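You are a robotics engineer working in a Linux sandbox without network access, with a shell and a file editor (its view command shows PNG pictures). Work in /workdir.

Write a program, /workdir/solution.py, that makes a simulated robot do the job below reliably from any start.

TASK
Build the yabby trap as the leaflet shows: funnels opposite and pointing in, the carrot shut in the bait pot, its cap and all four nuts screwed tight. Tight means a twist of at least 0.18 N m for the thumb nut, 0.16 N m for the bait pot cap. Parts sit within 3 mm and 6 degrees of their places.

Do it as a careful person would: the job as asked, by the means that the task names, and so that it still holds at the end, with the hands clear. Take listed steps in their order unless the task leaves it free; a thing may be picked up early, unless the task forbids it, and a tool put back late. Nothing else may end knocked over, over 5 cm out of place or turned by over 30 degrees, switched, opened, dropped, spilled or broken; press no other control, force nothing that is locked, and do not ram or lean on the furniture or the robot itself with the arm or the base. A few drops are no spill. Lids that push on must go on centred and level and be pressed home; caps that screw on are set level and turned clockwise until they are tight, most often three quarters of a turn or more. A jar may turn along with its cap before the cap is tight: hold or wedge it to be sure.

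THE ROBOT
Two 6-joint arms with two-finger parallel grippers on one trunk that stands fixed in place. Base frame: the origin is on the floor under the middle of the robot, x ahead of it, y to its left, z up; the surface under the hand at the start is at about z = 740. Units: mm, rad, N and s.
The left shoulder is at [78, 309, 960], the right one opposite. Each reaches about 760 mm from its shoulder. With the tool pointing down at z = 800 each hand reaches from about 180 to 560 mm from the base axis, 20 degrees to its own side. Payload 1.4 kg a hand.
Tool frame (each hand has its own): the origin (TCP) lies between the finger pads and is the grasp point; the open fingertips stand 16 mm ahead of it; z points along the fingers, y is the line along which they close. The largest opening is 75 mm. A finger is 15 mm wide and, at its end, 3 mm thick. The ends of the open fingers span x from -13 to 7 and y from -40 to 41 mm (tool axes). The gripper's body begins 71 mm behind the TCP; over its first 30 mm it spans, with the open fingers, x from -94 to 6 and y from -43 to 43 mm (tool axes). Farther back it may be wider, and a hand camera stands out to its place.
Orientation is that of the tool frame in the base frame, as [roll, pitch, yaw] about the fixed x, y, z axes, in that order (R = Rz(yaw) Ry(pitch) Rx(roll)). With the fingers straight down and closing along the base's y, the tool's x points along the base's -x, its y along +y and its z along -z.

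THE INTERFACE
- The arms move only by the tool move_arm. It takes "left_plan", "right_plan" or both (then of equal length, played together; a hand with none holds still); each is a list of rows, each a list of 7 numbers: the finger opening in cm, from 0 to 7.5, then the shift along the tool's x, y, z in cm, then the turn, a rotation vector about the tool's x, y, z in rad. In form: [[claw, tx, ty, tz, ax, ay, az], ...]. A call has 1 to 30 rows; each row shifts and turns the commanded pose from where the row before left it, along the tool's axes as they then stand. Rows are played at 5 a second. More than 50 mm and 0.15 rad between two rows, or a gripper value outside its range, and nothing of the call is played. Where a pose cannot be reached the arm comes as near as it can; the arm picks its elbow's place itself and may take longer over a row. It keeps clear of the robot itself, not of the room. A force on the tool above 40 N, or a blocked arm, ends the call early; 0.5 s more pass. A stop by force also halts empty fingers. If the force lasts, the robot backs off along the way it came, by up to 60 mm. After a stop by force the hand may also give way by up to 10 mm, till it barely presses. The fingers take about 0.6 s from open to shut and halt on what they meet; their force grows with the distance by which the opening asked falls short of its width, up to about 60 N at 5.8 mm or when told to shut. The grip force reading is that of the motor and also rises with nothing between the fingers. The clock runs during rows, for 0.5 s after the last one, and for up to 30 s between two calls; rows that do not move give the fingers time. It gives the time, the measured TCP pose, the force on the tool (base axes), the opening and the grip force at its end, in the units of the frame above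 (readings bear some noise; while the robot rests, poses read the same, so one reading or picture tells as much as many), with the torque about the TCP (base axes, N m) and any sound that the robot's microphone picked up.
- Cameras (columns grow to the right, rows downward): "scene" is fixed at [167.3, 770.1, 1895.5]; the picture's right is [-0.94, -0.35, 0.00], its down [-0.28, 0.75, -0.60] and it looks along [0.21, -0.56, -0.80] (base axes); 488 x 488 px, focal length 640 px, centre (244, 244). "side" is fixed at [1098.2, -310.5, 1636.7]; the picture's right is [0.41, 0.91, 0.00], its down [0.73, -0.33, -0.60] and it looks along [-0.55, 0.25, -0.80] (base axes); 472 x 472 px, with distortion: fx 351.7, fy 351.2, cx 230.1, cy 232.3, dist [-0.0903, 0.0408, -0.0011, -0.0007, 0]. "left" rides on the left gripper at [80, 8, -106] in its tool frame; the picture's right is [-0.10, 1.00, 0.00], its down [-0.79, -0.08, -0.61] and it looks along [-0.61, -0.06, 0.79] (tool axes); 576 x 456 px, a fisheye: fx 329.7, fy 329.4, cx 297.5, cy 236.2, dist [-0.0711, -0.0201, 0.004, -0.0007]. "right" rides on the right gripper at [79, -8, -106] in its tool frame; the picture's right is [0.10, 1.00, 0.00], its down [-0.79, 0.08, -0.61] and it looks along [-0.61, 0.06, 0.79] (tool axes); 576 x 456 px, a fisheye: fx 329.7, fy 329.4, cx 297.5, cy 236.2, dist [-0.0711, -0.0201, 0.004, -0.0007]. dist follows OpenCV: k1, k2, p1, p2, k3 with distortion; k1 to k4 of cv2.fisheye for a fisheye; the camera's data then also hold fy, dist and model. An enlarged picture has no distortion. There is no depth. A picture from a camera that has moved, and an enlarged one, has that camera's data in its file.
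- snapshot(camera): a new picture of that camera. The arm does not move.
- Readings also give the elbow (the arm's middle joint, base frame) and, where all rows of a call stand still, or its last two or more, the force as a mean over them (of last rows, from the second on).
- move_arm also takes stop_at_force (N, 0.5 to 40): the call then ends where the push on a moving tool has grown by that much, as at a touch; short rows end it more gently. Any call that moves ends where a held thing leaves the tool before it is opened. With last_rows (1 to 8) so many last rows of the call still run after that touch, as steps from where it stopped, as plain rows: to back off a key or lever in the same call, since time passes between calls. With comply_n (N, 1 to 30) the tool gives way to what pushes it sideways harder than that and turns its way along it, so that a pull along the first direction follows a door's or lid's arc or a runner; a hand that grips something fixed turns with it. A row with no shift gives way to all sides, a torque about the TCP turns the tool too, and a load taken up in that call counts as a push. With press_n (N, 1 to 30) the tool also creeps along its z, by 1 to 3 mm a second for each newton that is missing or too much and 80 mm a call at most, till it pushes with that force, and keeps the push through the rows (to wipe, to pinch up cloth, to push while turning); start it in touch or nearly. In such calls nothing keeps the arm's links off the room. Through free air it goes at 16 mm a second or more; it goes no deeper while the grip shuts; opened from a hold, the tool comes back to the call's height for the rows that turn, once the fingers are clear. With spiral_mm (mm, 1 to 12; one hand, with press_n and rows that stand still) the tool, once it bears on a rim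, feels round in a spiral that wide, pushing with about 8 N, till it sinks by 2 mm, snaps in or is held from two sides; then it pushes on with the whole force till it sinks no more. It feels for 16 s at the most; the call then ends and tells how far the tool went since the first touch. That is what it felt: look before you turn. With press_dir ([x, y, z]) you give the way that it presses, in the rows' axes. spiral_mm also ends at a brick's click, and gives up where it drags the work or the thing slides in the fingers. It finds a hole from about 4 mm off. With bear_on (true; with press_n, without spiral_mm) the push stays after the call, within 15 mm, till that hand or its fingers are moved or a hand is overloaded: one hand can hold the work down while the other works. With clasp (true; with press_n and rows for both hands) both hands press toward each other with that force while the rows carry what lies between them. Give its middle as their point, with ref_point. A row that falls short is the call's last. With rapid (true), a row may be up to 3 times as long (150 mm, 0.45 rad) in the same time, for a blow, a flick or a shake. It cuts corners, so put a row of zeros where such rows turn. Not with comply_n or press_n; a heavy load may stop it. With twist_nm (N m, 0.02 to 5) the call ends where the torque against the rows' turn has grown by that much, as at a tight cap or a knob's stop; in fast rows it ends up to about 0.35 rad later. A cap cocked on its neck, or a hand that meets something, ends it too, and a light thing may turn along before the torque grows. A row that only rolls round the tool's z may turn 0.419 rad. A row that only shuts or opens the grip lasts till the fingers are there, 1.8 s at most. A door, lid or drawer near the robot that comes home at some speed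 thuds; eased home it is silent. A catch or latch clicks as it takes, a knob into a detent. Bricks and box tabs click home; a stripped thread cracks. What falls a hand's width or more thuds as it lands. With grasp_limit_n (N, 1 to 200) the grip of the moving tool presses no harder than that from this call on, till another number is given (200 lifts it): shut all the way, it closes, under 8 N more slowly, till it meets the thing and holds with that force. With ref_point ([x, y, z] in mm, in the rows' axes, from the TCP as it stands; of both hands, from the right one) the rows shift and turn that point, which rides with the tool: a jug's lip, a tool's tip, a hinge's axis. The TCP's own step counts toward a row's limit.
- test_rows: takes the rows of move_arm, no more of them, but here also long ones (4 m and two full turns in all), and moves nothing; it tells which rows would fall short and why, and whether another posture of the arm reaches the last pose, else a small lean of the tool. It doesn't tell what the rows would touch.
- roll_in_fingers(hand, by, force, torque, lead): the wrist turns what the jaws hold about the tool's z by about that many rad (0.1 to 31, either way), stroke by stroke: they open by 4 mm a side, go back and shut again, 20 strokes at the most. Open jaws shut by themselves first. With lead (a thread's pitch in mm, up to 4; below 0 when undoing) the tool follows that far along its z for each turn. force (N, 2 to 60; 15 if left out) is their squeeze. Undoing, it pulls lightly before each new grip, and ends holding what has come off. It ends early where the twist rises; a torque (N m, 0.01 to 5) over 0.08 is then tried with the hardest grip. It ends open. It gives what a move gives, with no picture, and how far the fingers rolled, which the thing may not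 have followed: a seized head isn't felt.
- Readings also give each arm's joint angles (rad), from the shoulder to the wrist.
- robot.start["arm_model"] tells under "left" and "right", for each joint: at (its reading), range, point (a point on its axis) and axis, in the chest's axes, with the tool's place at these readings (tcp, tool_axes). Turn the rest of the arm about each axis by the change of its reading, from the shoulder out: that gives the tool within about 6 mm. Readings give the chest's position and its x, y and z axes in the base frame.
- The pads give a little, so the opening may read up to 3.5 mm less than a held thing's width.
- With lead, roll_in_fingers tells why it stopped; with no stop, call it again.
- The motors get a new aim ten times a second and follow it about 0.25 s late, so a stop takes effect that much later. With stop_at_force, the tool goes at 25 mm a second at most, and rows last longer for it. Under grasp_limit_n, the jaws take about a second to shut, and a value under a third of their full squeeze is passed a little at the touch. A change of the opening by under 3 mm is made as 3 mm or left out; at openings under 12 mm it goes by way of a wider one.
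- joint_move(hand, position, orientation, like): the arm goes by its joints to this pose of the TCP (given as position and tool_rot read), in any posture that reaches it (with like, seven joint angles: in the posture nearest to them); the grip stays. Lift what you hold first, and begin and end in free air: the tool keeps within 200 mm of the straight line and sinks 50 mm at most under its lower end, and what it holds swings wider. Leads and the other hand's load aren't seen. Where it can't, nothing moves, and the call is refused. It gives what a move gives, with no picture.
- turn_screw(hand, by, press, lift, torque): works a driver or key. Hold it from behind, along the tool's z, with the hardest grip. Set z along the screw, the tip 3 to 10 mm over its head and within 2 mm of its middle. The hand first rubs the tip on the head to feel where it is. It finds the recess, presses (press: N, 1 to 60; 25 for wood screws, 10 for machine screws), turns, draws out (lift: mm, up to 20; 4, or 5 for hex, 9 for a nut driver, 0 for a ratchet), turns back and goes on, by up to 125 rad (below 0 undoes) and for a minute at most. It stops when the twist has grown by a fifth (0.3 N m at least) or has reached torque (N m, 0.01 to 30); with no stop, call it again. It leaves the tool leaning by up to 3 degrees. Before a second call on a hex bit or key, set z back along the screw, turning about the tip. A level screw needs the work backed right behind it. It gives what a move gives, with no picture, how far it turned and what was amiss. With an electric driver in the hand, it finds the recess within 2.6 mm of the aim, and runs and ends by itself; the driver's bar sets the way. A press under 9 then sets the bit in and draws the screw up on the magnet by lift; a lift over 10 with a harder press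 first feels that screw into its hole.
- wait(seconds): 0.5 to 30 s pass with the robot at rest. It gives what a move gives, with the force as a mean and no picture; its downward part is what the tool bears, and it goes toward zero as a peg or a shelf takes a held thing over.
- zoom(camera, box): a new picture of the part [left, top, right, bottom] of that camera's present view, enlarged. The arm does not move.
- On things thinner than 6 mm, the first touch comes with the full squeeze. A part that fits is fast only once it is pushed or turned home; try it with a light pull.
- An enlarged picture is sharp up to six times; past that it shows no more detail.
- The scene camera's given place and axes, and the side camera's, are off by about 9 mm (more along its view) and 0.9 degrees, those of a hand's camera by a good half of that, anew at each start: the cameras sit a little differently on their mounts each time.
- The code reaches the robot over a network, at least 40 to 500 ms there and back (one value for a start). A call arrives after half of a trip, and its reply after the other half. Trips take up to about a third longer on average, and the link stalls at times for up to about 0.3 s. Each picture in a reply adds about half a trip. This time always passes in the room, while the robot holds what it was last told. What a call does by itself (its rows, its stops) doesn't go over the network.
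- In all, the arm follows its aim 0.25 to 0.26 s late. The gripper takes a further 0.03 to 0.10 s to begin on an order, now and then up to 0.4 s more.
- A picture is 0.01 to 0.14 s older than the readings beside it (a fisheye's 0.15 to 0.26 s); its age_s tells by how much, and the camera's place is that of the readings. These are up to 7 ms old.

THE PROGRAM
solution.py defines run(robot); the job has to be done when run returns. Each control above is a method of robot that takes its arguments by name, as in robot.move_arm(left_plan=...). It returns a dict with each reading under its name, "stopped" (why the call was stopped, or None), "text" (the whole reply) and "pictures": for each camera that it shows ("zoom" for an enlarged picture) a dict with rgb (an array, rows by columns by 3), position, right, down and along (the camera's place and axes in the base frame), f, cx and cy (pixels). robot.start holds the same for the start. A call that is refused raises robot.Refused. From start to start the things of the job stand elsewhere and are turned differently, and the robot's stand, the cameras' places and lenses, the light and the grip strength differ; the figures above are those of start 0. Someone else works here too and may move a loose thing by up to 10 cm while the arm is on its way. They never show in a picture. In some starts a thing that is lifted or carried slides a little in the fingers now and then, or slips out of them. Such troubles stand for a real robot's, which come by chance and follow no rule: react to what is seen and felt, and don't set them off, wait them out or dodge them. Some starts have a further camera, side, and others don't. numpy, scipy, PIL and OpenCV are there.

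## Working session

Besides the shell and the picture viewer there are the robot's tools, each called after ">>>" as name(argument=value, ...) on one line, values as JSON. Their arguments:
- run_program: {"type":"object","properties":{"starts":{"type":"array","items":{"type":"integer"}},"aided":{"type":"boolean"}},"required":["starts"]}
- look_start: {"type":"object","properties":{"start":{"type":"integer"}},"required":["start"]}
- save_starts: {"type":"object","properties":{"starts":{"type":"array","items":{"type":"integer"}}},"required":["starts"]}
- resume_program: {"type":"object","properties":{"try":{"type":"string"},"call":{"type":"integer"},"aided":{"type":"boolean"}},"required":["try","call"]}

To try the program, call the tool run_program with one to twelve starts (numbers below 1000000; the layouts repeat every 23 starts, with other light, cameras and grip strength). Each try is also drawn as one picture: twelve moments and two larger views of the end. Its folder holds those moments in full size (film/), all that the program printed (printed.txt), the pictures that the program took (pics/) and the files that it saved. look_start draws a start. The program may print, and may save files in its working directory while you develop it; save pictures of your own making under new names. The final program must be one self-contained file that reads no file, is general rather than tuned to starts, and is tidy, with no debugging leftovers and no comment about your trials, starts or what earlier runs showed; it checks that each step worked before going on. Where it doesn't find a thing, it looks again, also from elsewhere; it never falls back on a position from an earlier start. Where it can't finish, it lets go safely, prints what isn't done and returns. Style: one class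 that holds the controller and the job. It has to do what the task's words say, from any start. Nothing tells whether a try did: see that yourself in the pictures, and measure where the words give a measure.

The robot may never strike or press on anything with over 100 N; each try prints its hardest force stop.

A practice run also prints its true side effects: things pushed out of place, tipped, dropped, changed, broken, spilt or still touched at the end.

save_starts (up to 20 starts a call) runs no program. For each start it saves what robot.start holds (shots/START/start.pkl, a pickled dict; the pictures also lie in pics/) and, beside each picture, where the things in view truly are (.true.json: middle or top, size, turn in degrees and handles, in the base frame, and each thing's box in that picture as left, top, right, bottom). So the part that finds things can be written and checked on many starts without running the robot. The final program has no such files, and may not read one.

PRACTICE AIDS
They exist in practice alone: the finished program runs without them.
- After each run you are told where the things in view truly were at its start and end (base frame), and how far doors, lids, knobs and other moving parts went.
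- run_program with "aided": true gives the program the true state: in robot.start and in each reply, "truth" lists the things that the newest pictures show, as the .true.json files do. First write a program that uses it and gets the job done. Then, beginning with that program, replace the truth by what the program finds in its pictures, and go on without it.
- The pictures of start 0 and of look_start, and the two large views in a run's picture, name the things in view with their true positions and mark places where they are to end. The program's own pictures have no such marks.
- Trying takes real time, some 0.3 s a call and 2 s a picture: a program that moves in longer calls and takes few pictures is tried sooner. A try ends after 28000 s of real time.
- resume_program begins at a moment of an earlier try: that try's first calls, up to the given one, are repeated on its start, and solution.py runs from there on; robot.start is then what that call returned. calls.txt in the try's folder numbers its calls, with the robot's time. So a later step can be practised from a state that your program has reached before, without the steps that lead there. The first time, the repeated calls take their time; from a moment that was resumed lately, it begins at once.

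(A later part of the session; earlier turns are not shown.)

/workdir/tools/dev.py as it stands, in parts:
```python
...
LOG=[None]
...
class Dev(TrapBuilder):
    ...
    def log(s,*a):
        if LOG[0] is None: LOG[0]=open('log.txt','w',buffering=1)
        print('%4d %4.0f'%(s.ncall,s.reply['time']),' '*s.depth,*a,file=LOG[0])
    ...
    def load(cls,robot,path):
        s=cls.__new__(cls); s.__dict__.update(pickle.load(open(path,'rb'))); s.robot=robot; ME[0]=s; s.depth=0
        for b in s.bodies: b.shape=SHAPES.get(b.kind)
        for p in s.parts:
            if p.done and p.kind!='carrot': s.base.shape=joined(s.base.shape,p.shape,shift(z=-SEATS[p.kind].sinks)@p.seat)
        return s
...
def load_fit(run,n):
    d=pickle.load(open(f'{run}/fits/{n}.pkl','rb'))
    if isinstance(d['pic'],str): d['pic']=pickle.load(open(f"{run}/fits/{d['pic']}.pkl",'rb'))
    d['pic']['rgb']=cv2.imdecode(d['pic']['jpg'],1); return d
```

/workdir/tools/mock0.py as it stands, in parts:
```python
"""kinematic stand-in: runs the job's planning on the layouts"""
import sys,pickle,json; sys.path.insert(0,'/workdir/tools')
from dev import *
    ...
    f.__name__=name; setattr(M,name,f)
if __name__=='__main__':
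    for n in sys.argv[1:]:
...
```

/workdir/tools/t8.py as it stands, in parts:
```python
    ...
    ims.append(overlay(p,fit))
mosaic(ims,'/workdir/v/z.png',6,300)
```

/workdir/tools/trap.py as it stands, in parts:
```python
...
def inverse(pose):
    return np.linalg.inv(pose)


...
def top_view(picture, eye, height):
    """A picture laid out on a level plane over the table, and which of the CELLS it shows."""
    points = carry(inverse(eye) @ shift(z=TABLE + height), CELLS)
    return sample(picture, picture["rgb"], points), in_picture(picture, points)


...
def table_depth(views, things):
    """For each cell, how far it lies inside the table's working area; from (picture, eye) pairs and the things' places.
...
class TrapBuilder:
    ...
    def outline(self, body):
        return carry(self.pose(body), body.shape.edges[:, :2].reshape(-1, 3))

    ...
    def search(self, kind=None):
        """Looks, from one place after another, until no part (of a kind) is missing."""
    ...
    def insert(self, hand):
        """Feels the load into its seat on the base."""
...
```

>>> run_program(starts=[327,328,329,330,331,345,346,348,349,362,363,367])

```text
start 327: the program ran to its end; ended at 1260 s after 797 calls; force stops 1, the hardest at 40 N; side effects: none; picture: runs/041_start327/film.png
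truly, at the start (base frame, mm): yabby trap base middle [602.0, 49.0, 811.0], turned -96.0 degrees; corner post middle [605.0, 546.0, 796.0], turned -99.0 degrees; mesh wall middle [485.0, 238.0, 800.0], turned 1.0 degrees; corner post middle [452.0, 489.0, 796.0], turned -122.0 degrees; mesh wall middle [484.0, 292.0, 800.0], turned 1.0 degrees; corner post middle [675.0, 458.0, 796.0], turned -99.0 degrees; funnel wall middle [482.0, 355.0, 800.0], turned 1.0 degrees; corner post middle [665.0, 374.0, 796.0], turned -88.0 degrees; funnel wall middle [481.0, 409.0, 800.0], turned 1.0 degrees; carrot chunk middle [407.0, -459.0, 764.0], turned -143.0 degrees; top rim middle [632.0, -261.0, 764.0], turned -99.0 degrees; thumb nut middle [354.0, -55.0, 746.0], turned -68.0 degrees; thumb nut middle [275.0, -283.0, 746.0], turned 133.0 degrees; thumb nut middle [328.0, -266.0, 746.0], turned -25.0 degrees; thumb nut middle [420.0, -136.0, 746.0], turned 14.0 degrees; bait pot cap middle [550.0, -496.0, 752.0], turned 33.0 degrees
truly, at the end (base frame, mm): yabby trap base middle [292.0, 55.0, 811.0], turned -81.0 degrees; corner post middle [421.0, -37.0, 806.0], turned -172.0 degrees; mesh wall middle [485.0, 238.0, 800.0], turned 1.0 degrees; corner post middle [200.0, -73.0, 806.0], turned -172.0 degrees; mesh wall middle [484.0, 292.0, 800.0], turned 1.0 degrees; corner post middle [251.0, 268.0, 796.0], turned 70.0 degrees; funnel wall middle [482.0, 355.0, 800.0], turned 1.0 degrees; corner post middle [385.0, 184.0, 806.0], turned -82.0 degrees; funnel wall middle [481.0, 409.0, 800.0], turned 1.0 degrees; top rim middle [632.0, -261.0, 764.0], turned -99.0 degrees; thumb nut middle [416.0, -244.0, 746.0], turned -68.0 degrees; thumb nut middle [275.0,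 -283.0, 746.0], turned 133.0 degrees; thumb nut middle [328.0, -266.0, 746.0], turned -25.0 degrees; thumb nut middle [393.0, -343.0, 746.0], turned 23.0 degrees; bait pot cap middle [292.0, 55.0, 791.0], turned -42.0 degrees; wall rack middle [483.0, 317.0, 755.0], turned 1.0 degrees
Setback: the right arm was stopped on its way.
Setback: the carrot is not seen in its seat.
Setback: the base has been moved.
Setback: the post cannot be brought to its seat.
Setback: the post cannot be brought to its seat.
Setback: the post cannot be brought to its seat.
Setback: the post cannot be brought to its seat.
Setback: the post cannot be brought to its seat.
Setback: the post cannot be brought to its seat.
Setback: the post cannot be brought to its seat.
Setback: the post cannot be brought to its seat.
Stopped because the post cannot be brought to its seat. Not done: rim, nut, nut, nut, nut, post, mesh wall, mesh wall, funnel wall, funnel wall.
797 calls 1260 s; cpu 113

start 328: the program ran to its end; ended at 1205 s after 696 calls; force stops 0; side effects: none; picture: runs/041_start328/film.png
truly, at the start (base frame, mm): yabby trap base middle [583.0, 15.0, 811.0], turned -91.0 degrees; corner post middle [438.0, 491.0, 796.0], turned -123.0 degrees; mesh wall middle [565.0, 194.0, 800.0], turned 0.0 degrees; corner post middle [422.0, 372.0, 796.0], turned -116.0 degrees; mesh wall middle [565.0, 248.0, 800.0], turned 0.0 degrees; corner post middle [485.0, 441.0, 796.0], turned -64.0 degrees; funnel wall middle [566.0, 311.0, 800.0], turned 0.0 degrees; corner post middle [414.0, 280.0, 796.0], turned -55.0 degrees; funnel wall middle [566.0, 365.0, 800.0], turned 0.0 degrees; carrot chunk middle [538.0, -314.0, 764.0], turned 155.0 degrees; top rim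 middle [719.0, -310.0, 764.0], turned -97.0 degrees; thumb nut middle [334.0, -155.0, 746.0], turned -2.0 degrees; thumb nut middle [417.0, -84.0, 746.0], turned 126.0 degrees; thumb nut middle [323.0, -413.0, 746.0], turned 98.0 degrees; thumb nut middle [378.0, -310.0, 746.0], turned 19.0 degrees; bait pot cap middle [392.0, -546.0, 752.0], turned -72.0 degrees
truly, at the end (base frame, mm): yabby trap base middle [331.0, -4.0, 811.0], turned -90.0 degrees; corner post middle [219.0, -117.0, 806.0], turned 180.0 degrees; mesh wall middle [442.0, -2.0, 808.0], turned -90.0 degrees; corner post middle [443.0, 109.0, 806.0], turned -91.0 degrees; mesh wall middle [219.0, -4.0, 808.0], turned -89.0 degrees; corner post middle [218.0, 108.0, 806.0], turned -91.0 degrees; funnel wall middle [331.0, -108.0, 808.0], turned 0.0 degrees; corner post middle [444.0, -116.0, 806.0], turned -179.0 degrees; funnel wall middle [558.0, 372.0, 800.0], turned -1.0 degrees; top rim middle [719.0, -310.0, 764.0], turned -97.0 degrees; thumb nut middle [309.0, -225.0, 746.0], turned -24.0 degrees; thumb nut middle [426.0, -228.0, 746.0], turned 102.0 degrees; thumb nut middle [323.0, -413.0, 746.0], turned 98.0 degrees; thumb nut middle [378.0, -310.0, 746.0], turned 19.0 degrees; bait pot cap middle [331.0, -4.0, 791.0], turned -53.0 degrees; wall rack middle [566.0, 279.0, 755.0], turned -1.0 degrees
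Setback: the carrot is not where it was.
Setback: the funnel wall slipped out of the fingers.
Setback: the funnel wall is nowhere to be seen.
Setback: the funnel wall is nowhere to be seen.
Setback: the funnel wall is nowhere to be seen.
Setback: the funnel wall is nowhere to be seen.
Setback: the funnel wall is nowhere to be seen.
Setback: the funnel wall is nowhere to be seen.
Setback: the funnel wall is nowhere to be seen.
Stopped because the funnel wall is nowhere to be seen. Not done: rim, nut, nut, nut, nut, funnel wall.
696 calls 1205 s; cpu 68

start 329: the program ran to its end; ended at 1840 s after 928 calls; force stops 0; side effects: none; picture: runs/041_start329/film.png
truly, at the start (base frame, mm): yabby trap base middle [573.0, 49.0, 811.0], turned -97.0 degrees; corner post middle [593.0, 548.0, 796.0], turned -85.0 degrees; mesh wall middle [519.0, 238.0, 800.0], turned -4.0 degrees; corner post middle [398.0, 469.0, 796.0], turned -81.0 degrees; mesh wall middle [523.0, 292.0, 800.0], turned -4.0 degrees; corner post middle [463.0, 466.0, 796.0], turned -130.0 degrees; funnel wall middle [527.0, 355.0, 800.0], turned -4.0 degrees; corner post middle [528.0, 506.0, 796.0], turned -104.0 degrees; funnel wall middle [531.0, 409.0, 800.0], turned -4.0 degrees; carrot chunk middle [584.0, -427.0, 764.0], turned 130.0 degrees; top rim middle [663.0, -255.0, 764.0], turned -89.0 degrees; thumb nut middle [420.0, -177.0, 746.0], turned 24.0 degrees; thumb nut middle [379.0, 56.0, 746.0], turned -157.0 degrees; thumb nut middle [272.0, -194.0, 746.0], turned 66.0 degrees; thumb nut middle [384.0, -335.0, 746.0], turned 134.0 degrees; bait pot cap middle [468.0, -329.0, 752.0], turned 106.0 degrees
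truly, at the end (base frame, mm): yabby trap base middle [330.0, 1.0, 811.0], turned -90.0 degrees; corner post middle [443.0, 113.0, 806.0], turned -88.0 degrees; mesh wall middle [442.0, 2.0, 808.0], turned -90.0 degrees; corner post middle [442.0, -110.0, 806.0], turned -180.0 degrees; mesh wall middle [218.0, 1.0, 808.0], turned -90.0 degrees; corner post middle [218.0, -111.0, 806.0], turned 91.0 degrees; funnel wall middle [330.0, -102.0, 808.0], turned 0.0 degrees; corner post middle [218.0, 113.0, 806.0], turned -90.0 degrees; funnel wall middle [332.0, 104.0, 808.0], turned 180.0 degrees; top rim middle [329.0, 0.0, 886.0], turned 0.0 degrees; thumb nut middle [442.0, 113.0, 876.0], turned 28.0 degrees; thumb nut middle [218.0, 113.0, 876.0], turned -170.0 degrees; thumb nut middle [443.0, -111.0, 876.0], turned -30.0 degrees; thumb nut middle [219.0, -111.0, 876.0], turned 156.0 degrees; bait pot cap middle [330.0, 1.0, 791.0], turned 36.0 degrees; wall rack middle [525.0, 319.0, 755.0], turned -4.0 degrees
Setback: the nut is not where it was.
The trap is built.
928 calls 1840 s; cpu 122

start 330: the program ran to its end; ended at 936 s after 521 calls; force stops 0; side effects: none; picture: runs/041_start330/film.png
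truly, at the start (base frame, mm): yabby trap base middle [570.0, 112.0, 811.0], turned -91.0 degrees; corner post middle [354.0, 558.0, 796.0], turned -113.0 degrees; mesh wall middle [552.0, 291.0, 800.0], turned -3.0 degrees; corner post middle [416.0, 526.0, 796.0], turned -131.0 degrees; mesh wall middle [555.0, 345.0, 800.0], turned -3.0 degrees; corner post middle [663.0, 607.0, 796.0], turned -75.0 degrees; funnel wall middle [558.0, 408.0, 800.0], turned -3.0 degrees; corner post middle [573.0, 527.0, 796.0], turned -58.0 degrees; funnel wall middle [561.0, 462.0, 800.0], turned -3.0 degrees; carrot chunk middle [435.0, -298.0, 764.0], turned 106.0 degrees; top rim middle [677.0, -171.0, 764.0], turned -96.0 degrees; thumb nut middle [405.0, -93.0, 746.0], turned -32.0 degrees; thumb nut middle [487.0, -459.0, 746.0], turned 125.0 degrees; thumb nut middle [351.0, -255.0, 746.0], turned 115.0 degrees; thumb nut middle [384.0, -346.0, 746.0], turned -76.0 degrees; bait pot cap middle [329.0, -63.0, 752.0], turned 61.0 degrees
truly, at the end (base frame, mm): yabby trap base middle [317.0, 5.0, 811.0], turned -89.0 degrees; corner post middle [354.0, 558.0, 796.0], turned -113.0 degrees; mesh wall middle [552.0, 291.0, 800.0], turned -3.0 degrees; corner post middle [416.0, 526.0, 796.0], turned -131.0 degrees; mesh wall middle [555.0, 345.0, 800.0], turned -3.0 degrees; corner post middle [663.0, 607.0, 796.0], turned -75.0 degrees; funnel wall middle [558.0, 408.0, 800.0], turned -3.0 degrees; corner post middle [573.0, 527.0, 796.0], turned -58.0 degrees; funnel wall middle [561.0, 462.0, 800.0], turned -3.0 degrees; carrot chunk middle [315.0, 8.0, 771.0], turned 94.0 degrees; top rim middle [677.0, -171.0, 764.0], turned -96.0 degrees; thumb nut middle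 [414.0, -199.0, 746.0], turned -9.0 degrees; thumb nut middle [487.0, -459.0, 746.0], turned 125.0 degrees; thumb nut middle [351.0, -255.0, 746.0], turned 115.0 degrees; thumb nut middle [384.0, -346.0, 746.0], turned -76.0 degrees; bait pot cap middle [321.0, 15.0, 808.0], turned -121.0 degrees
Setback: the post is nowhere to be seen.
Setback: the fingers missed the cap.
Setback: the cap is not seen in its seat.
Setback: the fingers missed the cap.
Setback: the cap is not seen in its seat.
Setback: the cap has toppled where it cannot be righted.
Setback: the cap has toppled where it cannot be righted.
Setback: the cap has toppled where it cannot be righted.
Setback: the cap has toppled where it cannot be righted.
Stopped because the cap has toppled where it cannot be righted. Not done: rim, cap, nut, nut, nut, nut, post, post, post, post, mesh wall, mesh wall, funnel wall, funnel wall.
521 calls 936 s; cpu 133

start 331: the program ran to its end; ended at 823 s after 653 calls; force stops 0; side effects: yt rim on the floor; picture: runs/041_start331/film.png
truly, at the start (base frame, mm): yabby trap base middle [500.0, 213.0, 811.0], turned -91.0 degrees; corner post middle [473.0, 721.0, 796.0], turned -109.0 degrees; mesh wall middle [529.0, 382.0, 800.0], turned 0.0 degrees; corner post middle [308.0, 600.0, 796.0], turned -127.0 degrees; mesh wall middle [529.0, 436.0, 800.0], turned 0.0 degrees; corner post middle [619.0, 690.0, 796.0], turned -72.0 degrees; funnel wall middle [529.0, 499.0, 800.0], turned 0.0 degrees; corner post middle [355.0, 481.0, 796.0], turned -108.0 degrees; funnel wall middle [528.0, 553.0, 800.0], turned 0.0 degrees; carrot chunk middle [619.0, -342.0, 764.0], turned 176.0 degrees; top rim middle [594.0, -134.0, 764.0], turned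 103.0 degrees; thumb nut middle [277.0, -70.0, 746.0], turned 116.0 degrees; thumb nut middle [338.0, 207.0, 746.0], turned 115.0 degrees; thumb nut middle [361.0, -115.0, 746.0], turned -118.0 degrees; thumb nut middle [327.0, -318.0, 746.0], turned -157.0 degrees; bait pot cap middle [369.0, -229.0, 752.0], turned -146.0 degrees
truly, at the end (base frame, mm): yabby trap base middle [500.0, 213.0, 811.0], turned -91.0 degrees; corner post middle [473.0, 721.0, 796.0], turned -109.0 degrees; mesh wall middle [529.0, 382.0, 800.0], turned 0.0 degrees; corner post middle [308.0, 600.0, 796.0], turned -127.0 degrees; mesh wall middle [529.0, 436.0, 800.0], turned 0.0 degrees; corner post middle [619.0, 690.0, 796.0], turned -72.0 degrees; funnel wall middle [529.0, 499.0, 800.0], turned 0.0 degrees; corner post middle [355.0, 481.0, 796.0], turned -108.0 degrees; funnel wall middle [528.0, 553.0, 800.0], turned 0.0 degrees; carrot chunk middle [619.0, -342.0, 764.0], turned 176.0 degrees; top rim middle [813.0, -835.0, 24.0], turned -22.0 degrees; thumb nut middle [277.0, -70.0, 746.0], turned 116.0 degrees; thumb nut middle [338.0, 207.0, 746.0], turned 115.0 degrees; thumb nut middle [361.0, -115.0, 746.0], turned -118.0 degrees; thumb nut middle [327.0, -318.0, 746.0], turned -157.0 degrees; bait pot cap middle [369.0, -229.0, 752.0], turned -146.0 degrees
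Setback: the rim is not where it was left.
Setback: the rim is nowhere to be seen.
Setback: the rim is nowhere to be seen.
Setback: the rim is nowhere to be seen.
Setback: the rim is nowhere to be seen.
Setback: the rim is nowhere to be seen.
Setback: the rim is nowhere to be seen.
Setback: the rim is nowhere to be seen.
Stopped because the rim is nowhere to be seen. Not done: rim, cap, carrot, nut, nut, nut, nut, post, post, post, post, mesh wall, mesh wall, funnel wall, funnel wall.
653 calls 823 s; cpu 266

start 345: the program ran to its end; ended at 1992 s after 995 calls; force stops 0; side effects: none; picture: runs/041_start345/film.png
truly, at the start (base frame, mm): yabby trap base middle [588.0, -44.0, 811.0], turned -91.0 degrees; corner post middle [363.0, 331.0, 796.0], turned -104.0 degrees; mesh wall middle [550.0, 136.0, 800.0], turned 4.0 degrees; corner post middle [613.0, 405.0, 796.0], turned -123.0 degrees; mesh wall middle [546.0, 190.0, 800.0], turned 4.0 degrees; corner post middle [481.0, 392.0, 796.0], turned -119.0 degrees; funnel wall middle [541.0, 253.0, 800.0], turned 4.0 degrees; corner post middle [535.0, 365.0, 796.0], turned -114.0 degrees; funnel wall middle [537.0, 307.0, 800.0], turned 4.0 degrees; carrot chunk middle [399.0, -448.0, 764.0], turned 129.0 degrees; top rim middle [716.0, -431.0, 764.0], turned -1.0 degrees; thumb nut middle [566.0, -226.0, 746.0], turned -148.0 degrees; thumb nut middle [497.0, -278.0, 746.0], turned -42.0 degrees; thumb nut middle [361.0, 4.0, 746.0], turned -156.0 degrees; thumb nut middle [508.0, -442.0, 746.0], turned -153.0 degrees; bait pot cap middle [364.0, -307.0, 752.0], turned -96.0 degrees
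truly, at the end (base frame, mm): yabby trap base middle [329.0, -20.0, 811.0], turned -92.0 degrees; corner post middle [221.0, 96.0, 806.0], turned -94.0 degrees; mesh wall middle [440.0, -24.0, 808.0], turned -92.0 degrees; corner post middle [436.0, -136.0, 806.0], turned 178.0 degrees; mesh wall middle [216.0, -17.0, 808.0], turned -92.0 degrees; corner post middle [445.0, 87.0, 806.0], turned -179.0 degrees; funnel wall middle [324.0, -124.0, 808.0], turned -2.0 degrees; corner post middle [212.0, -129.0, 806.0], turned -93.0 degrees; funnel wall middle [332.0, 82.0, 808.0], turned 178.0 degrees; top rim middle [329.0, -20.0, 886.0], turned -3.0 degrees; thumb nut middle [445.0, 87.0, 876.0], turned -140.0 degrees; thumb nut middle [213.0, -128.0, 876.0], turned -100.0 degrees; thumb nut middle [221.0, 96.0, 876.0], turned 91.0 degrees; thumb nut middle [436.0, -136.0, 876.0], turned -132.0 degrees; bait pot cap middle [329.0, -20.0, 791.0], turned 17.0 degrees; wall rack middle [544.0, 215.0, 755.0], turned 4.0 degrees
Setback: the nut slipped out of the fingers.
Setback: the carrot is not where it was.
The trap is built.
995 calls 1992 s; cpu 111

start 346: the program ran to its end; ended at 2188 s after 1024 calls; force stops 0; side effects: none; picture: runs/041_start346/film.png
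truly, at the start (base frame, mm): yabby trap base middle [571.0, 102.0, 811.0], turned -82.0 degrees; corner post middle [348.0, 592.0, 796.0], turned -88.0 degrees; mesh wall middle [502.0, 292.0, 800.0], turned 3.0 degrees; corner post middle [309.0, 486.0, 796.0], turned -111.0 degrees; mesh wall middle [500.0, 346.0, 800.0], turned 3.0 degrees; corner post middle [482.0, 614.0, 796.0], turned -59.0 degrees; funnel wall middle [497.0, 409.0, 800.0], turned 3.0 degrees; corner post middle [510.0, 537.0, 796.0], turned -80.0 degrees; funnel wall middle [494.0, 463.0, 800.0], turned 3.0 degrees; carrot chunk middle [639.0, -403.0, 764.0], turned -81.0 degrees; top rim middle [585.0, -208.0, 764.0], turned -81.0 degrees; thumb nut middle [310.0, -175.0, 746.0], turned -104.0 degrees; thumb nut middle [558.0, -501.0, 746.0], turned 53.0 degrees; thumb nut middle [329.0, -18.0, 746.0], turned 48.0 degrees; thumb nut middle [318.0, 119.0, 746.0], turned 136.0 degrees; bait pot cap middle [382.0, -145.0, 752.0], turned -89.0 degrees
truly, at the end (base frame, mm): yabby trap base middle [319.0, 36.0, 811.0], turned -87.0 degrees; corner post middle [425.0, 154.0, 806.0], turned -87.0 degrees; mesh wall middle [430.0, 42.0, 808.0], turned -88.0 degrees; corner post middle [436.0, -70.0, 806.0], turned 92.0 degrees; mesh wall middle [207.0, 31.0, 808.0], turned -87.0 degrees; corner post middle [212.0, -81.0, 806.0], turned -86.0 degrees; funnel wall middle [323.0, -67.0, 808.0], turned 3.0 degrees; corner post middle [201.0, 142.0, 806.0], turned -88.0 degrees; funnel wall middle [313.0, 140.0, 808.0], turned -177.0 degrees; top rim middle [320.0, 36.0, 886.0], turned 3.0 degrees; thumb nut middle [436.0, -70.0, 876.0], turned 150.0 degrees; thumb nut middle [202.0, 143.0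, 876.0], turned 92.0 degrees; thumb nut middle [212.0, -81.0, 876.0], turned 62.0 degrees; thumb nut middle [426.0, 154.0, 876.0], turned 45.0 degrees; bait pot cap middle [319.0, 36.0, 791.0], turned 132.0 degrees; wall rack middle [499.0, 374.0, 755.0], turned 3.0 degrees
Setback: the carrot is not where it was.
The trap is built.
1024 calls 2188 s; cpu 126

start 348: the program ran to its end; ended at 2231 s after 1073 calls; force stops 0; side effects: none; picture: runs/041_start348/film.png
truly, at the start (base frame, mm): yabby trap base middle [423.0, 211.0, 811.0], turned -93.0 degrees; corner post middle [316.0, 569.0, 796.0], turned -85.0 degrees; mesh wall middle [509.0, 383.0, 800.0], turned -1.0 degrees; corner post middle [360.0, 636.0, 796.0], turned -127.0 degrees; mesh wall middle [510.0, 437.0, 800.0], turned -1.0 degrees; corner post middle [549.0, 694.0, 796.0], turned -83.0 degrees; funnel wall middle [511.0, 501.0, 800.0], turned -1.0 degrees; corner post middle [365.0, 535.0, 796.0], turned -79.0 degrees; funnel wall middle [512.0, 555.0, 800.0], turned -1.0 degrees; carrot chunk middle [453.0, -284.0, 764.0], turned 124.0 degrees; top rim middle [725.0, -97.0, 764.0], turned -15.0 degrees; thumb nut middle [320.0, -119.0, 746.0], turned 15.0 degrees; thumb nut middle [652.0, 108.0, 746.0], turned -66.0 degrees; thumb nut middle [314.0, -5.0, 746.0], turned -105.0 degrees; thumb nut middle [506.0, -56.0, 746.0], turned -143.0 degrees; bait pot cap middle [650.0, -304.0, 752.0], turned 5.0 degrees
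truly, at the end (base frame, mm): yabby trap base middle [329.0, 5.0, 811.0], turned -89.0 degrees; corner post middle [218.0, -108.0, 806.0], turned -177.0 degrees; mesh wall middle [440.0, 6.0, 808.0], turned -89.0 degrees; corner post middle [439.0, 118.0, 806.0], turned 179.0 degrees; mesh wall middle [216.0, 4.0, 808.0], turned -89.0 degrees; corner post middle [442.0, -106.0, 806.0], turned 179.0 degrees; funnel wall middle [329.0, -97.0, 808.0], turned 1.0 degrees; corner post middle [215.0, 116.0, 806.0], turned -90.0 degrees; funnel wall middle [327.0, 108.0, 808.0], turned -179.0 degrees; top rim middle [330.0, 5.0, 886.0], turned 0.0 degrees; thumb nut middle [218.0, -108.0, 876.0], turned 16.0 degrees; thumb nut middle [440.0, 118.0, 876.0], turned -127.0 degrees; thumb nut middle [216.0, 116.0, 876.0], turned -60.0 degrees; thumb nut middle [442.0, -106.0, 876.0], turned -167.0 degrees; bait pot cap middle [329.0, 5.0, 791.0], turned -33.0 degrees; wall rack middle [511.0, 464.0, 755.0], turned -1.0 degrees
Setback: the nut is not where it was.
The trap is built.
1073 calls 2231 s; cpu 134

start 349: the program ran to its end; ended at 2049 s after 1115 calls; force stops 0; side effects: none; picture: runs/041_start349/film.png
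truly, at the start (base frame, mm): yabby trap base middle [606.0, -49.0, 811.0], turned -89.0 degrees; corner post middle [521.0, 467.0, 796.0], turned -111.0 degrees; mesh wall middle [494.0, 129.0, 800.0], turned -1.0 degrees; corner post middle [418.0, 389.0, 796.0], turned -115.0 degrees; mesh wall middle [495.0, 183.0, 800.0], turned -1.0 degrees; corner post middle [670.0, 317.0, 796.0], turned -111.0 degrees; funnel wall middle [497.0, 246.0, 800.0], turned -1.0 degrees; corner post middle [479.0, 369.0, 796.0], turned -51.0 degrees; funnel wall middle [498.0, 300.0, 800.0], turned -1.0 degrees; carrot chunk middle [533.0, -380.0, 764.0], turned 58.0 degrees; top rim middle [771.0, -362.0, 764.0], turned -178.0 degrees; thumb nut middle [478.0, -237.0, 746.0], turned -108.0 degrees; thumb nut middle [343.0, -131.0, 746.0], turned -6.0 degrees; thumb nut middle [427.0, -232.0, 746.0], turned 114.0 degrees; thumb nut middle [457.0, -523.0, 746.0], turned 138.0 degrees; bait pot cap middle [394.0, -373.0, 752.0], turned 146.0 degrees
truly, at the end (base frame, mm): yabby trap base middle [311.0, -35.0, 811.0], turned -92.0 degrees; corner post middle [426.0, 74.0, 806.0], turned -92.0 degrees; mesh wall middle [199.0, -31.0, 808.0], turned 88.0 degrees; corner post middle [419.0, -151.0, 806.0], turned 176.0 degrees; mesh wall middle [423.0, -39.0, 808.0], turned -92.0 degrees; corner post middle [195.0, -143.0, 806.0], turned 178.0 degrees; funnel wall middle [307.0, -138.0, 808.0], turned -2.0 degrees; corner post middle [203.0, 81.0, 806.0], turned -2.0 degrees; funnel wall middle [315.0, 68.0, 808.0], turned 178.0 degrees; top rim middle [312.0, -34.0, 886.0], turned 178.0 degrees; thumb nut middle [203.0, 81.0, 876.0], turned -96.0 degrees; thumb nut middle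 [195.0, -143.0, 876.0], turned -111.0 degrees; thumb nut middle [419.0, -151.0, 876.0], turned 34.0 degrees; thumb nut middle [427.0, 73.0, 876.0], turned -133.0 degrees; bait pot cap middle [311.0, -35.0, 791.0], turned 110.0 degrees; wall rack middle [496.0, 208.0, 755.0], turned -1.0 degrees
The trap is built.
1115 calls 2049 s; cpu 119

start 362: the program ran to its end; ended at 2140 s after 924 calls; force stops 0; side effects: none; picture: runs/041_start362/film.png
truly, at the start (base frame, mm): yabby trap base middle [623.0, 7.0, 811.0], turned -94.0 degrees; corner post middle [401.0, 452.0, 796.0], turned -91.0 degrees; mesh wall middle [571.0, 186.0, 800.0], turned 1.0 degrees; corner post middle [397.0, 364.0, 796.0], turned -87.0 degrees; mesh wall middle [570.0, 240.0, 800.0], turned 1.0 degrees; corner post middle [695.0, 431.0, 796.0], turned -71.0 degrees; funnel wall middle [568.0, 303.0, 800.0], turned 1.0 degrees; corner post middle [505.0, 430.0, 796.0], turned -80.0 degrees; funnel wall middle [566.0, 357.0, 800.0], turned 1.0 degrees; carrot chunk middle [530.0, -482.0, 764.0], turned 138.0 degrees; top rim middle [694.0, -273.0, 764.0], turned -88.0 degrees; thumb nut middle [522.0, -304.0, 746.0], turned 92.0 degrees; thumb nut middle [396.0, 50.0, 746.0], turned 177.0 degrees; thumb nut middle [442.0, -32.0, 746.0], turned 167.0 degrees; thumb nut middle [721.0, -493.0, 746.0], turned 38.0 degrees; bait pot cap middle [381.0, -341.0, 752.0], turned 58.0 degrees
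truly, at the end (base frame, mm): yabby trap base middle [326.0, -1.0, 811.0], turned -90.0 degrees; corner post middle [212.0, 110.0, 806.0], turned -91.0 degrees; mesh wall middle [437.0, 1.0, 808.0], turned -89.0 degrees; corner post middle [436.0, 112.0, 806.0], turned -89.0 degrees; mesh wall middle [213.0, -1.0, 808.0], turned -90.0 degrees; corner post middle [214.0, -113.0, 806.0], turned -178.0 degrees; funnel wall middle [326.0, -103.0, 808.0], turned 1.0 degrees; corner post middle [439.0, -112.0, 806.0], turned 177.0 degrees; funnel wall middle [324.0, 101.0, 808.0], turned -179.0 degrees; top rim middle [324.0, -2.0, 886.0], turned 1.0 degrees; thumb nut middle [439.0, -112.0, 876.0], turned 103.0 degrees; thumb nut middle [213.0, 110.0, 876.0], turned 60.0 degrees; thumb nut middle [215.0, -114.0, 876.0], turned 139.0 degrees; thumb nut middle [721.0, -493.0, 746.0], turned 38.0 degrees; bait pot cap middle [326.0, -1.0, 790.0], turned -93.0 degrees; wall rack middle [569.0, 272.0, 755.0], turned 2.0 degrees
Setback: the nut is not where it was.
Setback: the nut is not where it was.
Setback: the nut is not where it was.
Setback: the nut is not where it was.
Setback: the nut is not where it was.
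Setback: the nut is not where it was.
Setback: the nut is not where it was.
Setback: the nut is not where it was.
Stopped because the nut is not where it was. Not done: nut.
924 calls 2140 s; cpu 112

start 363: the program ran to its end; ended at 2450 s after 1225 calls; force stops 0; side effects: none; picture: runs/041_start363/film.png
truly, at the start (base frame, mm): yabby trap base middle [574.0, 14.0, 811.0], turned 0.0 degrees; corner post middle [349.0, 446.0, 796.0], turned -53.0 degrees; mesh wall middle [502.0, 183.0, 800.0], turned -2.0 degrees; corner post middle [369.0, 356.0, 796.0], turned -103.0 degrees; mesh wall middle [504.0, 237.0, 800.0], turned -2.0 degrees; corner post middle [476.0, 471.0, 796.0], turned -99.0 degrees; funnel wall middle [506.0, 300.0, 800.0], turned -2.0 degrees; corner post middle [445.0, 404.0, 796.0], turned -111.0 degrees; funnel wall middle [508.0, 354.0, 800.0], turned -2.0 degrees; carrot chunk middle [377.0, -276.0, 764.0], turned -135.0 degrees; top rim middle [672.0, -319.0, 764.0], turned 90.0 degrees; thumb nut middle [382.0, 121.0, 746.0], turned 137.0 degrees; thumb nut middle [536.0, -542.0, 746.0], turned -77.0 degrees; thumb nut middle [469.0, -167.0, 746.0], turned 158.0 degrees; thumb nut middle [324.0, -303.0, 746.0], turned -114.0 degrees; bait pot cap middle [390.0, -388.0, 752.0], turned 136.0 degrees
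truly, at the end (base frame, mm): yabby trap base middle [327.0, 0.0, 811.0], turned 1.0 degrees; corner post middle [213.0, 110.0, 806.0], turned -89.0 degrees; mesh wall middle [438.0, 3.0, 808.0], turned -89.0 degrees; corner post middle [436.0, 114.0, 806.0], turned -88.0 degrees; mesh wall middle [215.0, -2.0, 808.0], turned -89.0 degrees; corner post middle [217.0, -115.0, 806.0], turned -178.0 degrees; funnel wall middle [329.0, -103.0, 808.0], turned 1.0 degrees; corner post middle [441.0, -110.0, 806.0], turned 180.0 degrees; funnel wall middle [325.0, 103.0, 808.0], turned -179.0 degrees; top rim middle [328.0, 0.0, 886.0], turned -178.0 degrees; thumb nut middle [437.0, 114.0, 876.0], turned 85.0 degrees; thumb nut middle [213.0, 109.0, 876.0], turned -15.0 degrees; thumb nut middle [442.0, -110.0, 876.0], turned -87.0 degrees; thumb nut middle [218.0, -115.0, 876.0], turned -119.0 degrees; bait pot cap middle [327.0, 0.0, 791.0], turned 52.0 degrees; wall rack middle [505.0, 264.0, 755.0], turned -2.0 degrees
Setback: the nut did not go in.
The trap is built.
1225 calls 2450 s; cpu 128

start 367: the program ran to its end; ended at 3580 s after 2095 calls; force stops 0; side effects: yt nut1 on the floor; picture: runs/041_start367/film.png
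truly, at the start (base frame, mm): yabby trap base middle [411.0, 402.0, 811.0], turned -41.0 degrees; corner post middle [-20.0, 568.0, 796.0], turned -61.0 degrees; mesh wall middle [253.0, 525.0, 800.0], turned 44.0 degrees; corner post middle [40.0, 547.0, 796.0], turned -61.0 degrees; mesh wall middle [216.0, 564.0, 800.0], turned 44.0 degrees; corner post middle [-25.0, 627.0, 796.0], turned -81.0 degrees; funnel wall middle [172.0, 610.0, 800.0], turned 44.0 degrees; corner post middle [94.0, 700.0, 796.0], turned -63.0 degrees; funnel wall middle [135.0, 648.0, 800.0], turned 44.0 degrees; carrot chunk middle [391.0, -82.0, 764.0], turned 70.0 degrees; top rim middle [592.0, 165.0, 764.0], turned -48.0 degrees; thumb nut middle [279.0, 213.0, 746.0], turned -79.0 degrees; thumb nut middle [273.0, 121.0, 746.0], turned 49.0 degrees; thumb nut middle [476.0, 44.0, 746.0], turned 28.0 degrees; thumb nut middle [247.0, 161.0, 746.0], turned 159.0 degrees; bait pot cap middle [665.0, -51.0, 752.0], turned 80.0 degrees
truly, at the end (base frame, mm): yabby trap base middle [324.0, 16.0, 811.0], turned -2.0 degrees; corner post middle [432.0, -100.0, 806.0], turned -95.0 degrees; mesh wall middle [436.0, 11.0, 808.0], turned -92.0 degrees; corner post middle [216.0, 132.0, 806.0], turned -92.0 degrees; mesh wall middle [212.0, 20.0, 808.0], turned -92.0 degrees; corner post middle [208.0, -92.0, 806.0], turned 179.0 degrees; funnel wall middle [319.0, -86.0, 808.0], turned -2.0 degrees; corner post middle [440.0, 124.0, 806.0], turned 177.0 degrees; funnel wall middle [327.0, 119.0, 808.0], turned 178.0 degrees; top rim middle [325.0, 16.0, 886.0], turned -2.0 degrees; thumb nut middle [618.0, -179.0, 746.0], turned -126.0 degrees; thumb nut middle [194.0, -302.0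, 12.0], turned 15.0 degrees; thumb nut middle [537.0, -121.0, 746.0], turned 28.0 degrees; thumb nut middle [532.0, -22.0, 746.0], turned 172.0 degrees; bait pot cap middle [324.0, 16.0, 791.0], turned 37.0 degrees; wall rack middle [195.0, 588.0, 755.0], turned 44.0 degrees
Setback: the base cannot be drawn nearer.
Setback: the base cannot be drawn nearer.
Setback: the base cannot be drawn nearer.
Setback: the fingers missed the nut.
Setback: the nut is not seen in its seat.
Setback: the nut is nowhere to be seen.
Setback: the nut is nowhere to be seen.
Setback: the nut is nowhere to be seen.
Setback: the nut is nowhere to be seen.
Setback: the nut is nowhere to be seen.
Setback: the nut is nowhere to be seen.
Stopped because the nut is nowhere to be seen. Not done: nut, nut, nut, nut.
2095 calls 3580 s; cpu 185
```

```bash
cd /workdir; grep -n -m1 -A22 "> set_aside rim" runs/041_start331/log.txt | cut -c1-210; echo; grep -n -m1 -B14 -A6 "STOPPED" runs/041_start327/log.txt | cut -c1-250
```

```text
206:  58   93    > set_aside rim@588,-128 A(21, 4, 4)
207-  58   93     > take rim@588,-128 choice(right tilt 22 at [ 0.6  3.1 44.5] goal P(420 -520 740 y126 t0) cost 3.91)
208-  58   93      > go right P(563 -123 840 y100 t22) P(574 -126 812 y100 t22) P(586 -129 784 y100 t22) P(586 -129 814 y100 t22)
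209-  60  104      fit 114 right rim match 0.98 level 0.97 n 197 surprise 1.5 stout 0.4 move [-0.1  0.1 -0.1 -1.8  1.4 -0.6]
210-  63  108      fit 115 right rim match 0.96 level 0.95 n 199 surprise 1.3 stout 0.8 move [-0.  -0.  -0.1 -0.4  0.5 -0.3]
211-  65  110      fit 116 right rim match 0.96 level 0.95 n 197 surprise 1.3 stout 0.8 move [-0.1 -0.  -0.  -0.1  0.   0.4]
212-  67  112      grip 0 r tcp [ 585.3 -129.3  784. ] lag [ -3  14 -11  11  -2  -1] F [-3.9, -1.8, -0.4] T [0.03, -0.2, 0.05] gap 25.2 51.6
213-  68  114     > put_down right P(420 -520 740 y126 t0)
214-  68  114      > go right P(417 -521 814 y123 t22) P(417 -521 784 y123 t22)
215-  70  120      fit 117 right rim match 0.96 level 0.96 n 198 surprise 0.9 stout 0.6 move [ 0.3  0.1  0.1 -0.2  0.   0.3]
216-  72  123      pushed miss [-1.1 -0.2  1.1] r tcp [ 416.  -521.3  784.5] lag [ 9 20 -4 -8  0  1] F [-4.0, 2.6, 3.8] T [0.0, -0.05, -0.01] gap 25.2 51.6
217-  72  123      > release right
218-  73  124       pushed miss [-2.4  1.8  2.3] r tcp [ 413.6 -519.5  786.7] lag [ 6  1  5 31 15  5] F [-0.7, 2.9, -2.2] T [-0.02, -0.29, -0.04] gap 25.2 52.0
219-  74  126       TEXT heard: thud
220-  74  126       grip 48 r tcp [ 406.8 -520.   784.3] lag [  3   0   4   8 -18   2] F [-1.6, 0.8, 0.2] T [-0.18, 0.01, 0.01] gap 48.3 0.1
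221-  76  128      fit 118 right rim match 0.27 level 0.26 n 202 surprise 1.3 stout -0.3 move [0.  0.1 0.1 3.1 2.4 0.8] LOW
222-  76  128      fit 119 right rim match 0.26 level 0.26 n 204 surprise 1.3 stout -0.2 move [0.2 0.1 0.1 3.  2.6 0.6] LOW
223-  76  128      fit 120 right rim match 0.24 level 0.24 n 224 surprise 1.6 stout -0.5 move [-0.2 -0.7 -1.5 -0.2 -3.5 -1.7] LOW
224-  76  128      > lose rim@418,-520 is not where it was left
225-  76  128      < lose the rim is not where it was left 
226-  76  128     < put_down SETBACK the rim is not where it was left
227-  76  128    < set_aside SETBACK the rim is not where it was left
228-  76  128   < haul SETBACK the rim is not where it was left

356- 118  174     fit 202 side post match 0.64 level 0.42 n 20 surprise 0.8 stout -0.4 move [-0.  -0.  -0.1  1.3  0.2 -0.4]
357- 118  174     fit 203 scene post match 0.79 level 0.70 n 18 surprise 0.3 stout 0.1 move [ 0.   0.  -0.   0.3 -0.2 -0.2]
358- 118  174     fit 204 side post match 0.79 level 0.63 n 12 surprise 0.7 stout -0.6 move [ 0.   0.  -0.   0.3 -0.3 -0. ]
359- 118  174     > search
360- 118  174    > take carrot@409,-456 choice(right tilt 0 at [ 0.9 -0.5 54. ] goal P(324 -1 760 y75 t0) cost 0.72)
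361- 118  174     > go right P(411 -457 854 y150 t0) P(411 -457 824 y150 t0) P(411 -457 794 y150 t0) P(411 -457 829 y150 t0)
362- 120  177     fit 205 right carrot match 0.94 level 0.93 n 53 surprise 1.7 stout 0.7 move [-0.2 -0.2 -0.   1.6 -0.6  1. ]
363- 123  181     fit 206 right carrot match 0.97 level 0.94 n 48 surprise 1.0 stout 0.4 move [-0.  -0.1 -0.   0.2 -0.5  0.4]
364- 124  184     grip 0 r tcp [ 410.6 -457.2  793.3] lag [-2  5  2 -2  0  1] F [0.1, 0.4, 2.3] T [-0.06, 0.03, 0.0] gap 27.7 18.1
365- 125  186   < fetch carrot@409,-455 
366- 125  186   > insert right
367- 125  186    > go right P(324 -1 864 y-134 t0) P(324 -1 839 y-134 t0) P(324 -1 813 y-134 t0)
368- 125  186     > rest left
369- 126  187     < rest False 
370: 127  192     STOPPED move_arm stopped in row 20 (left hand): the force on the tool passed its limit at 40 N (the readings are from after the stop); the commanded pose is now the measured one
371- 127  192    < go SETBACK the right arm was stopped on its way
372- 127  192   < insert SETBACK the right arm was stopped on its way
373- 127  192  < mount SETBACK the right arm was stopped on its way
374- 127  192  > recover
375- 128  193   TEXT left hand out of reach, approached as far as the arm can: row 1 (row 1: the arm would meet the robot's body; short by 16.0 mm and 0.035 rad)
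376- 128  193   > search
```

View /workdir/runs/041_start331/film.png

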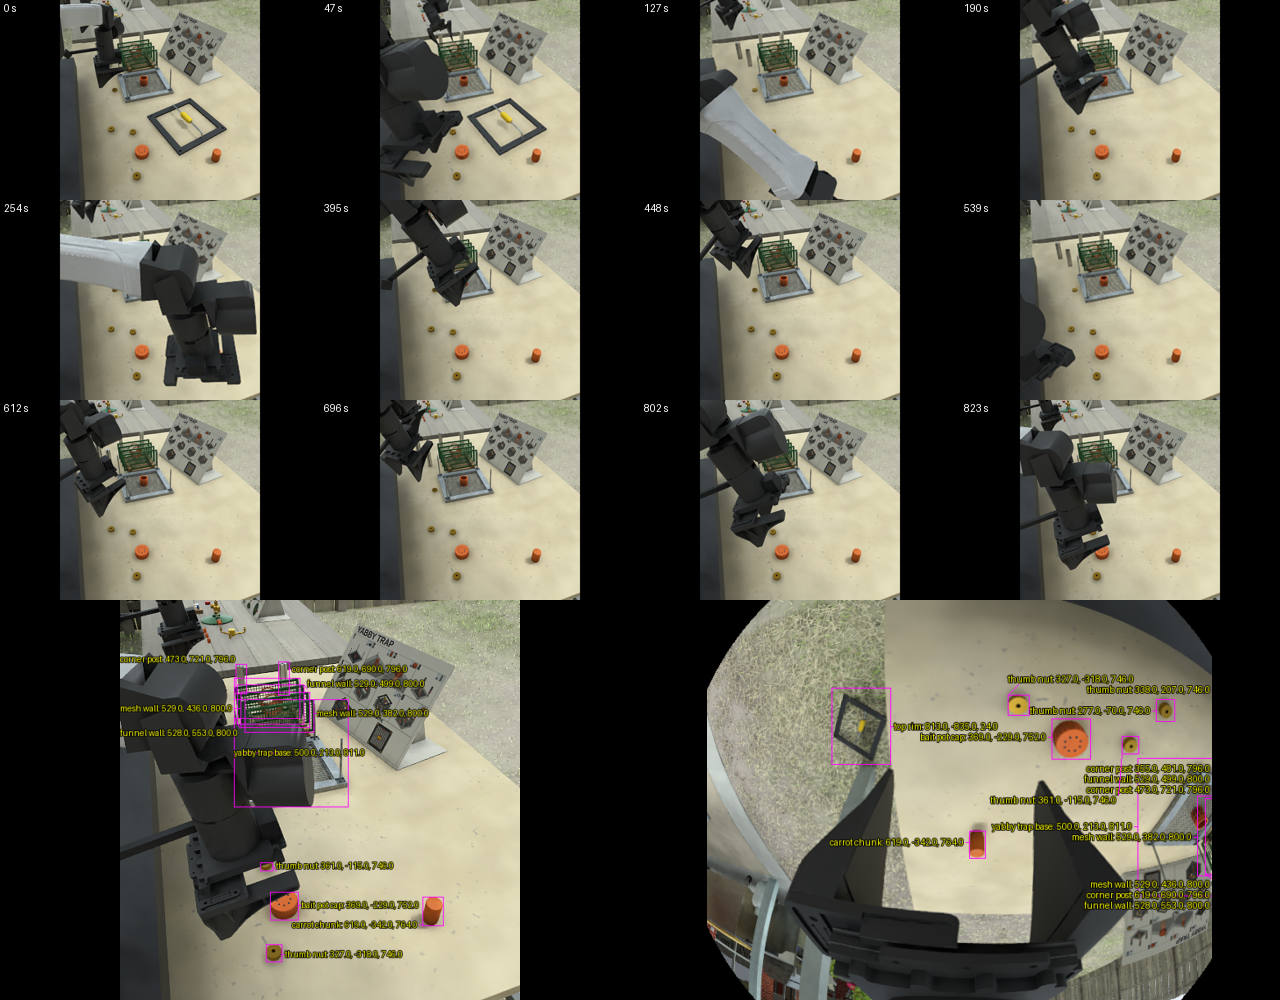

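```bash
cd /workdir; cat > tools/tab.py <<'E'
import sys,glob,re; sys.path.insert(0,'/workdir/tools')
from dev import *
LOG[0]=open('/dev/null','w')
class R: pass
def first_state(run):
    return Dev.load(R(),sorted(glob.glob(run+'/s[0-9]*.pkl'),key=lambda f:int(f.split('/s')[-1][:-4]))[0])
def views_of(run):
    L=open(run+'/log.txt').read().split('SAVED')[0].split('\n'); V=[]
    for i,l in enumerate(L):
        if re.search(r'> look (left|right|scene|side)$',l.strip()):
            g=re.search(r'fit (\d+) \w+ base',L[i+1])
            if g:
                d=load_fit(run,g[1]); eye=d['camera']
                if d['fit'] is not None and d['fit'].match>.55: eye=d['world']@inverse(d['fit'].pose)
                V.append((d['pic'],eye))
    return V
def things_of(s): return np.vstack([s.outline(p) for p in s.parts if p is not s.leaflet])
def panel(s,V,depth):
    tv=[top_view(p,e,0) for p,e in V]
    st=np.array([np.where(m[...,None],r.astype(float),np.nan) for r,m in tv])
    import warnings; warnings.simplefilter('ignore')
    im=np.nan_to_num(np.nanmedian(st,0)).astype(np.uint8).copy()
    for d,col in depth:
        cv2.drawContours(im,cv2.findContours((d>0).astype(np.uint8),cv2.RETR_LIST,cv2.CHAIN_APPROX_NONE)[0],-1,col,1)
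    return np.ascontiguousarray(im[::-1,::-1])
if __name__=='__main__':
    ims=[]
    for run in sys.argv[2:]:
        s=first_state(run); V=views_of(run); im=panel(s,V,[(s.table_depth,(255,0,0)),(table_depth(V,things_of(s)),(0,0,255))])
        cv2.putText(im,run[-3:]+' %d views'%len(V),(5,15),0,.5,(255,255,0),2); ims.append(im)
    c=int(sys.argv[1])
    while len(ims)%c: ims.append(ims[0]*0)
    cv2.imwrite('/workdir/v/z.png',np.vstack([np.hstack(ims[i:i+c]) for i in range(0,len(ims),c)])[...,::-1])
E
python3 tools/tab.py 3 runs/041_*
```

```text
(no output)
```

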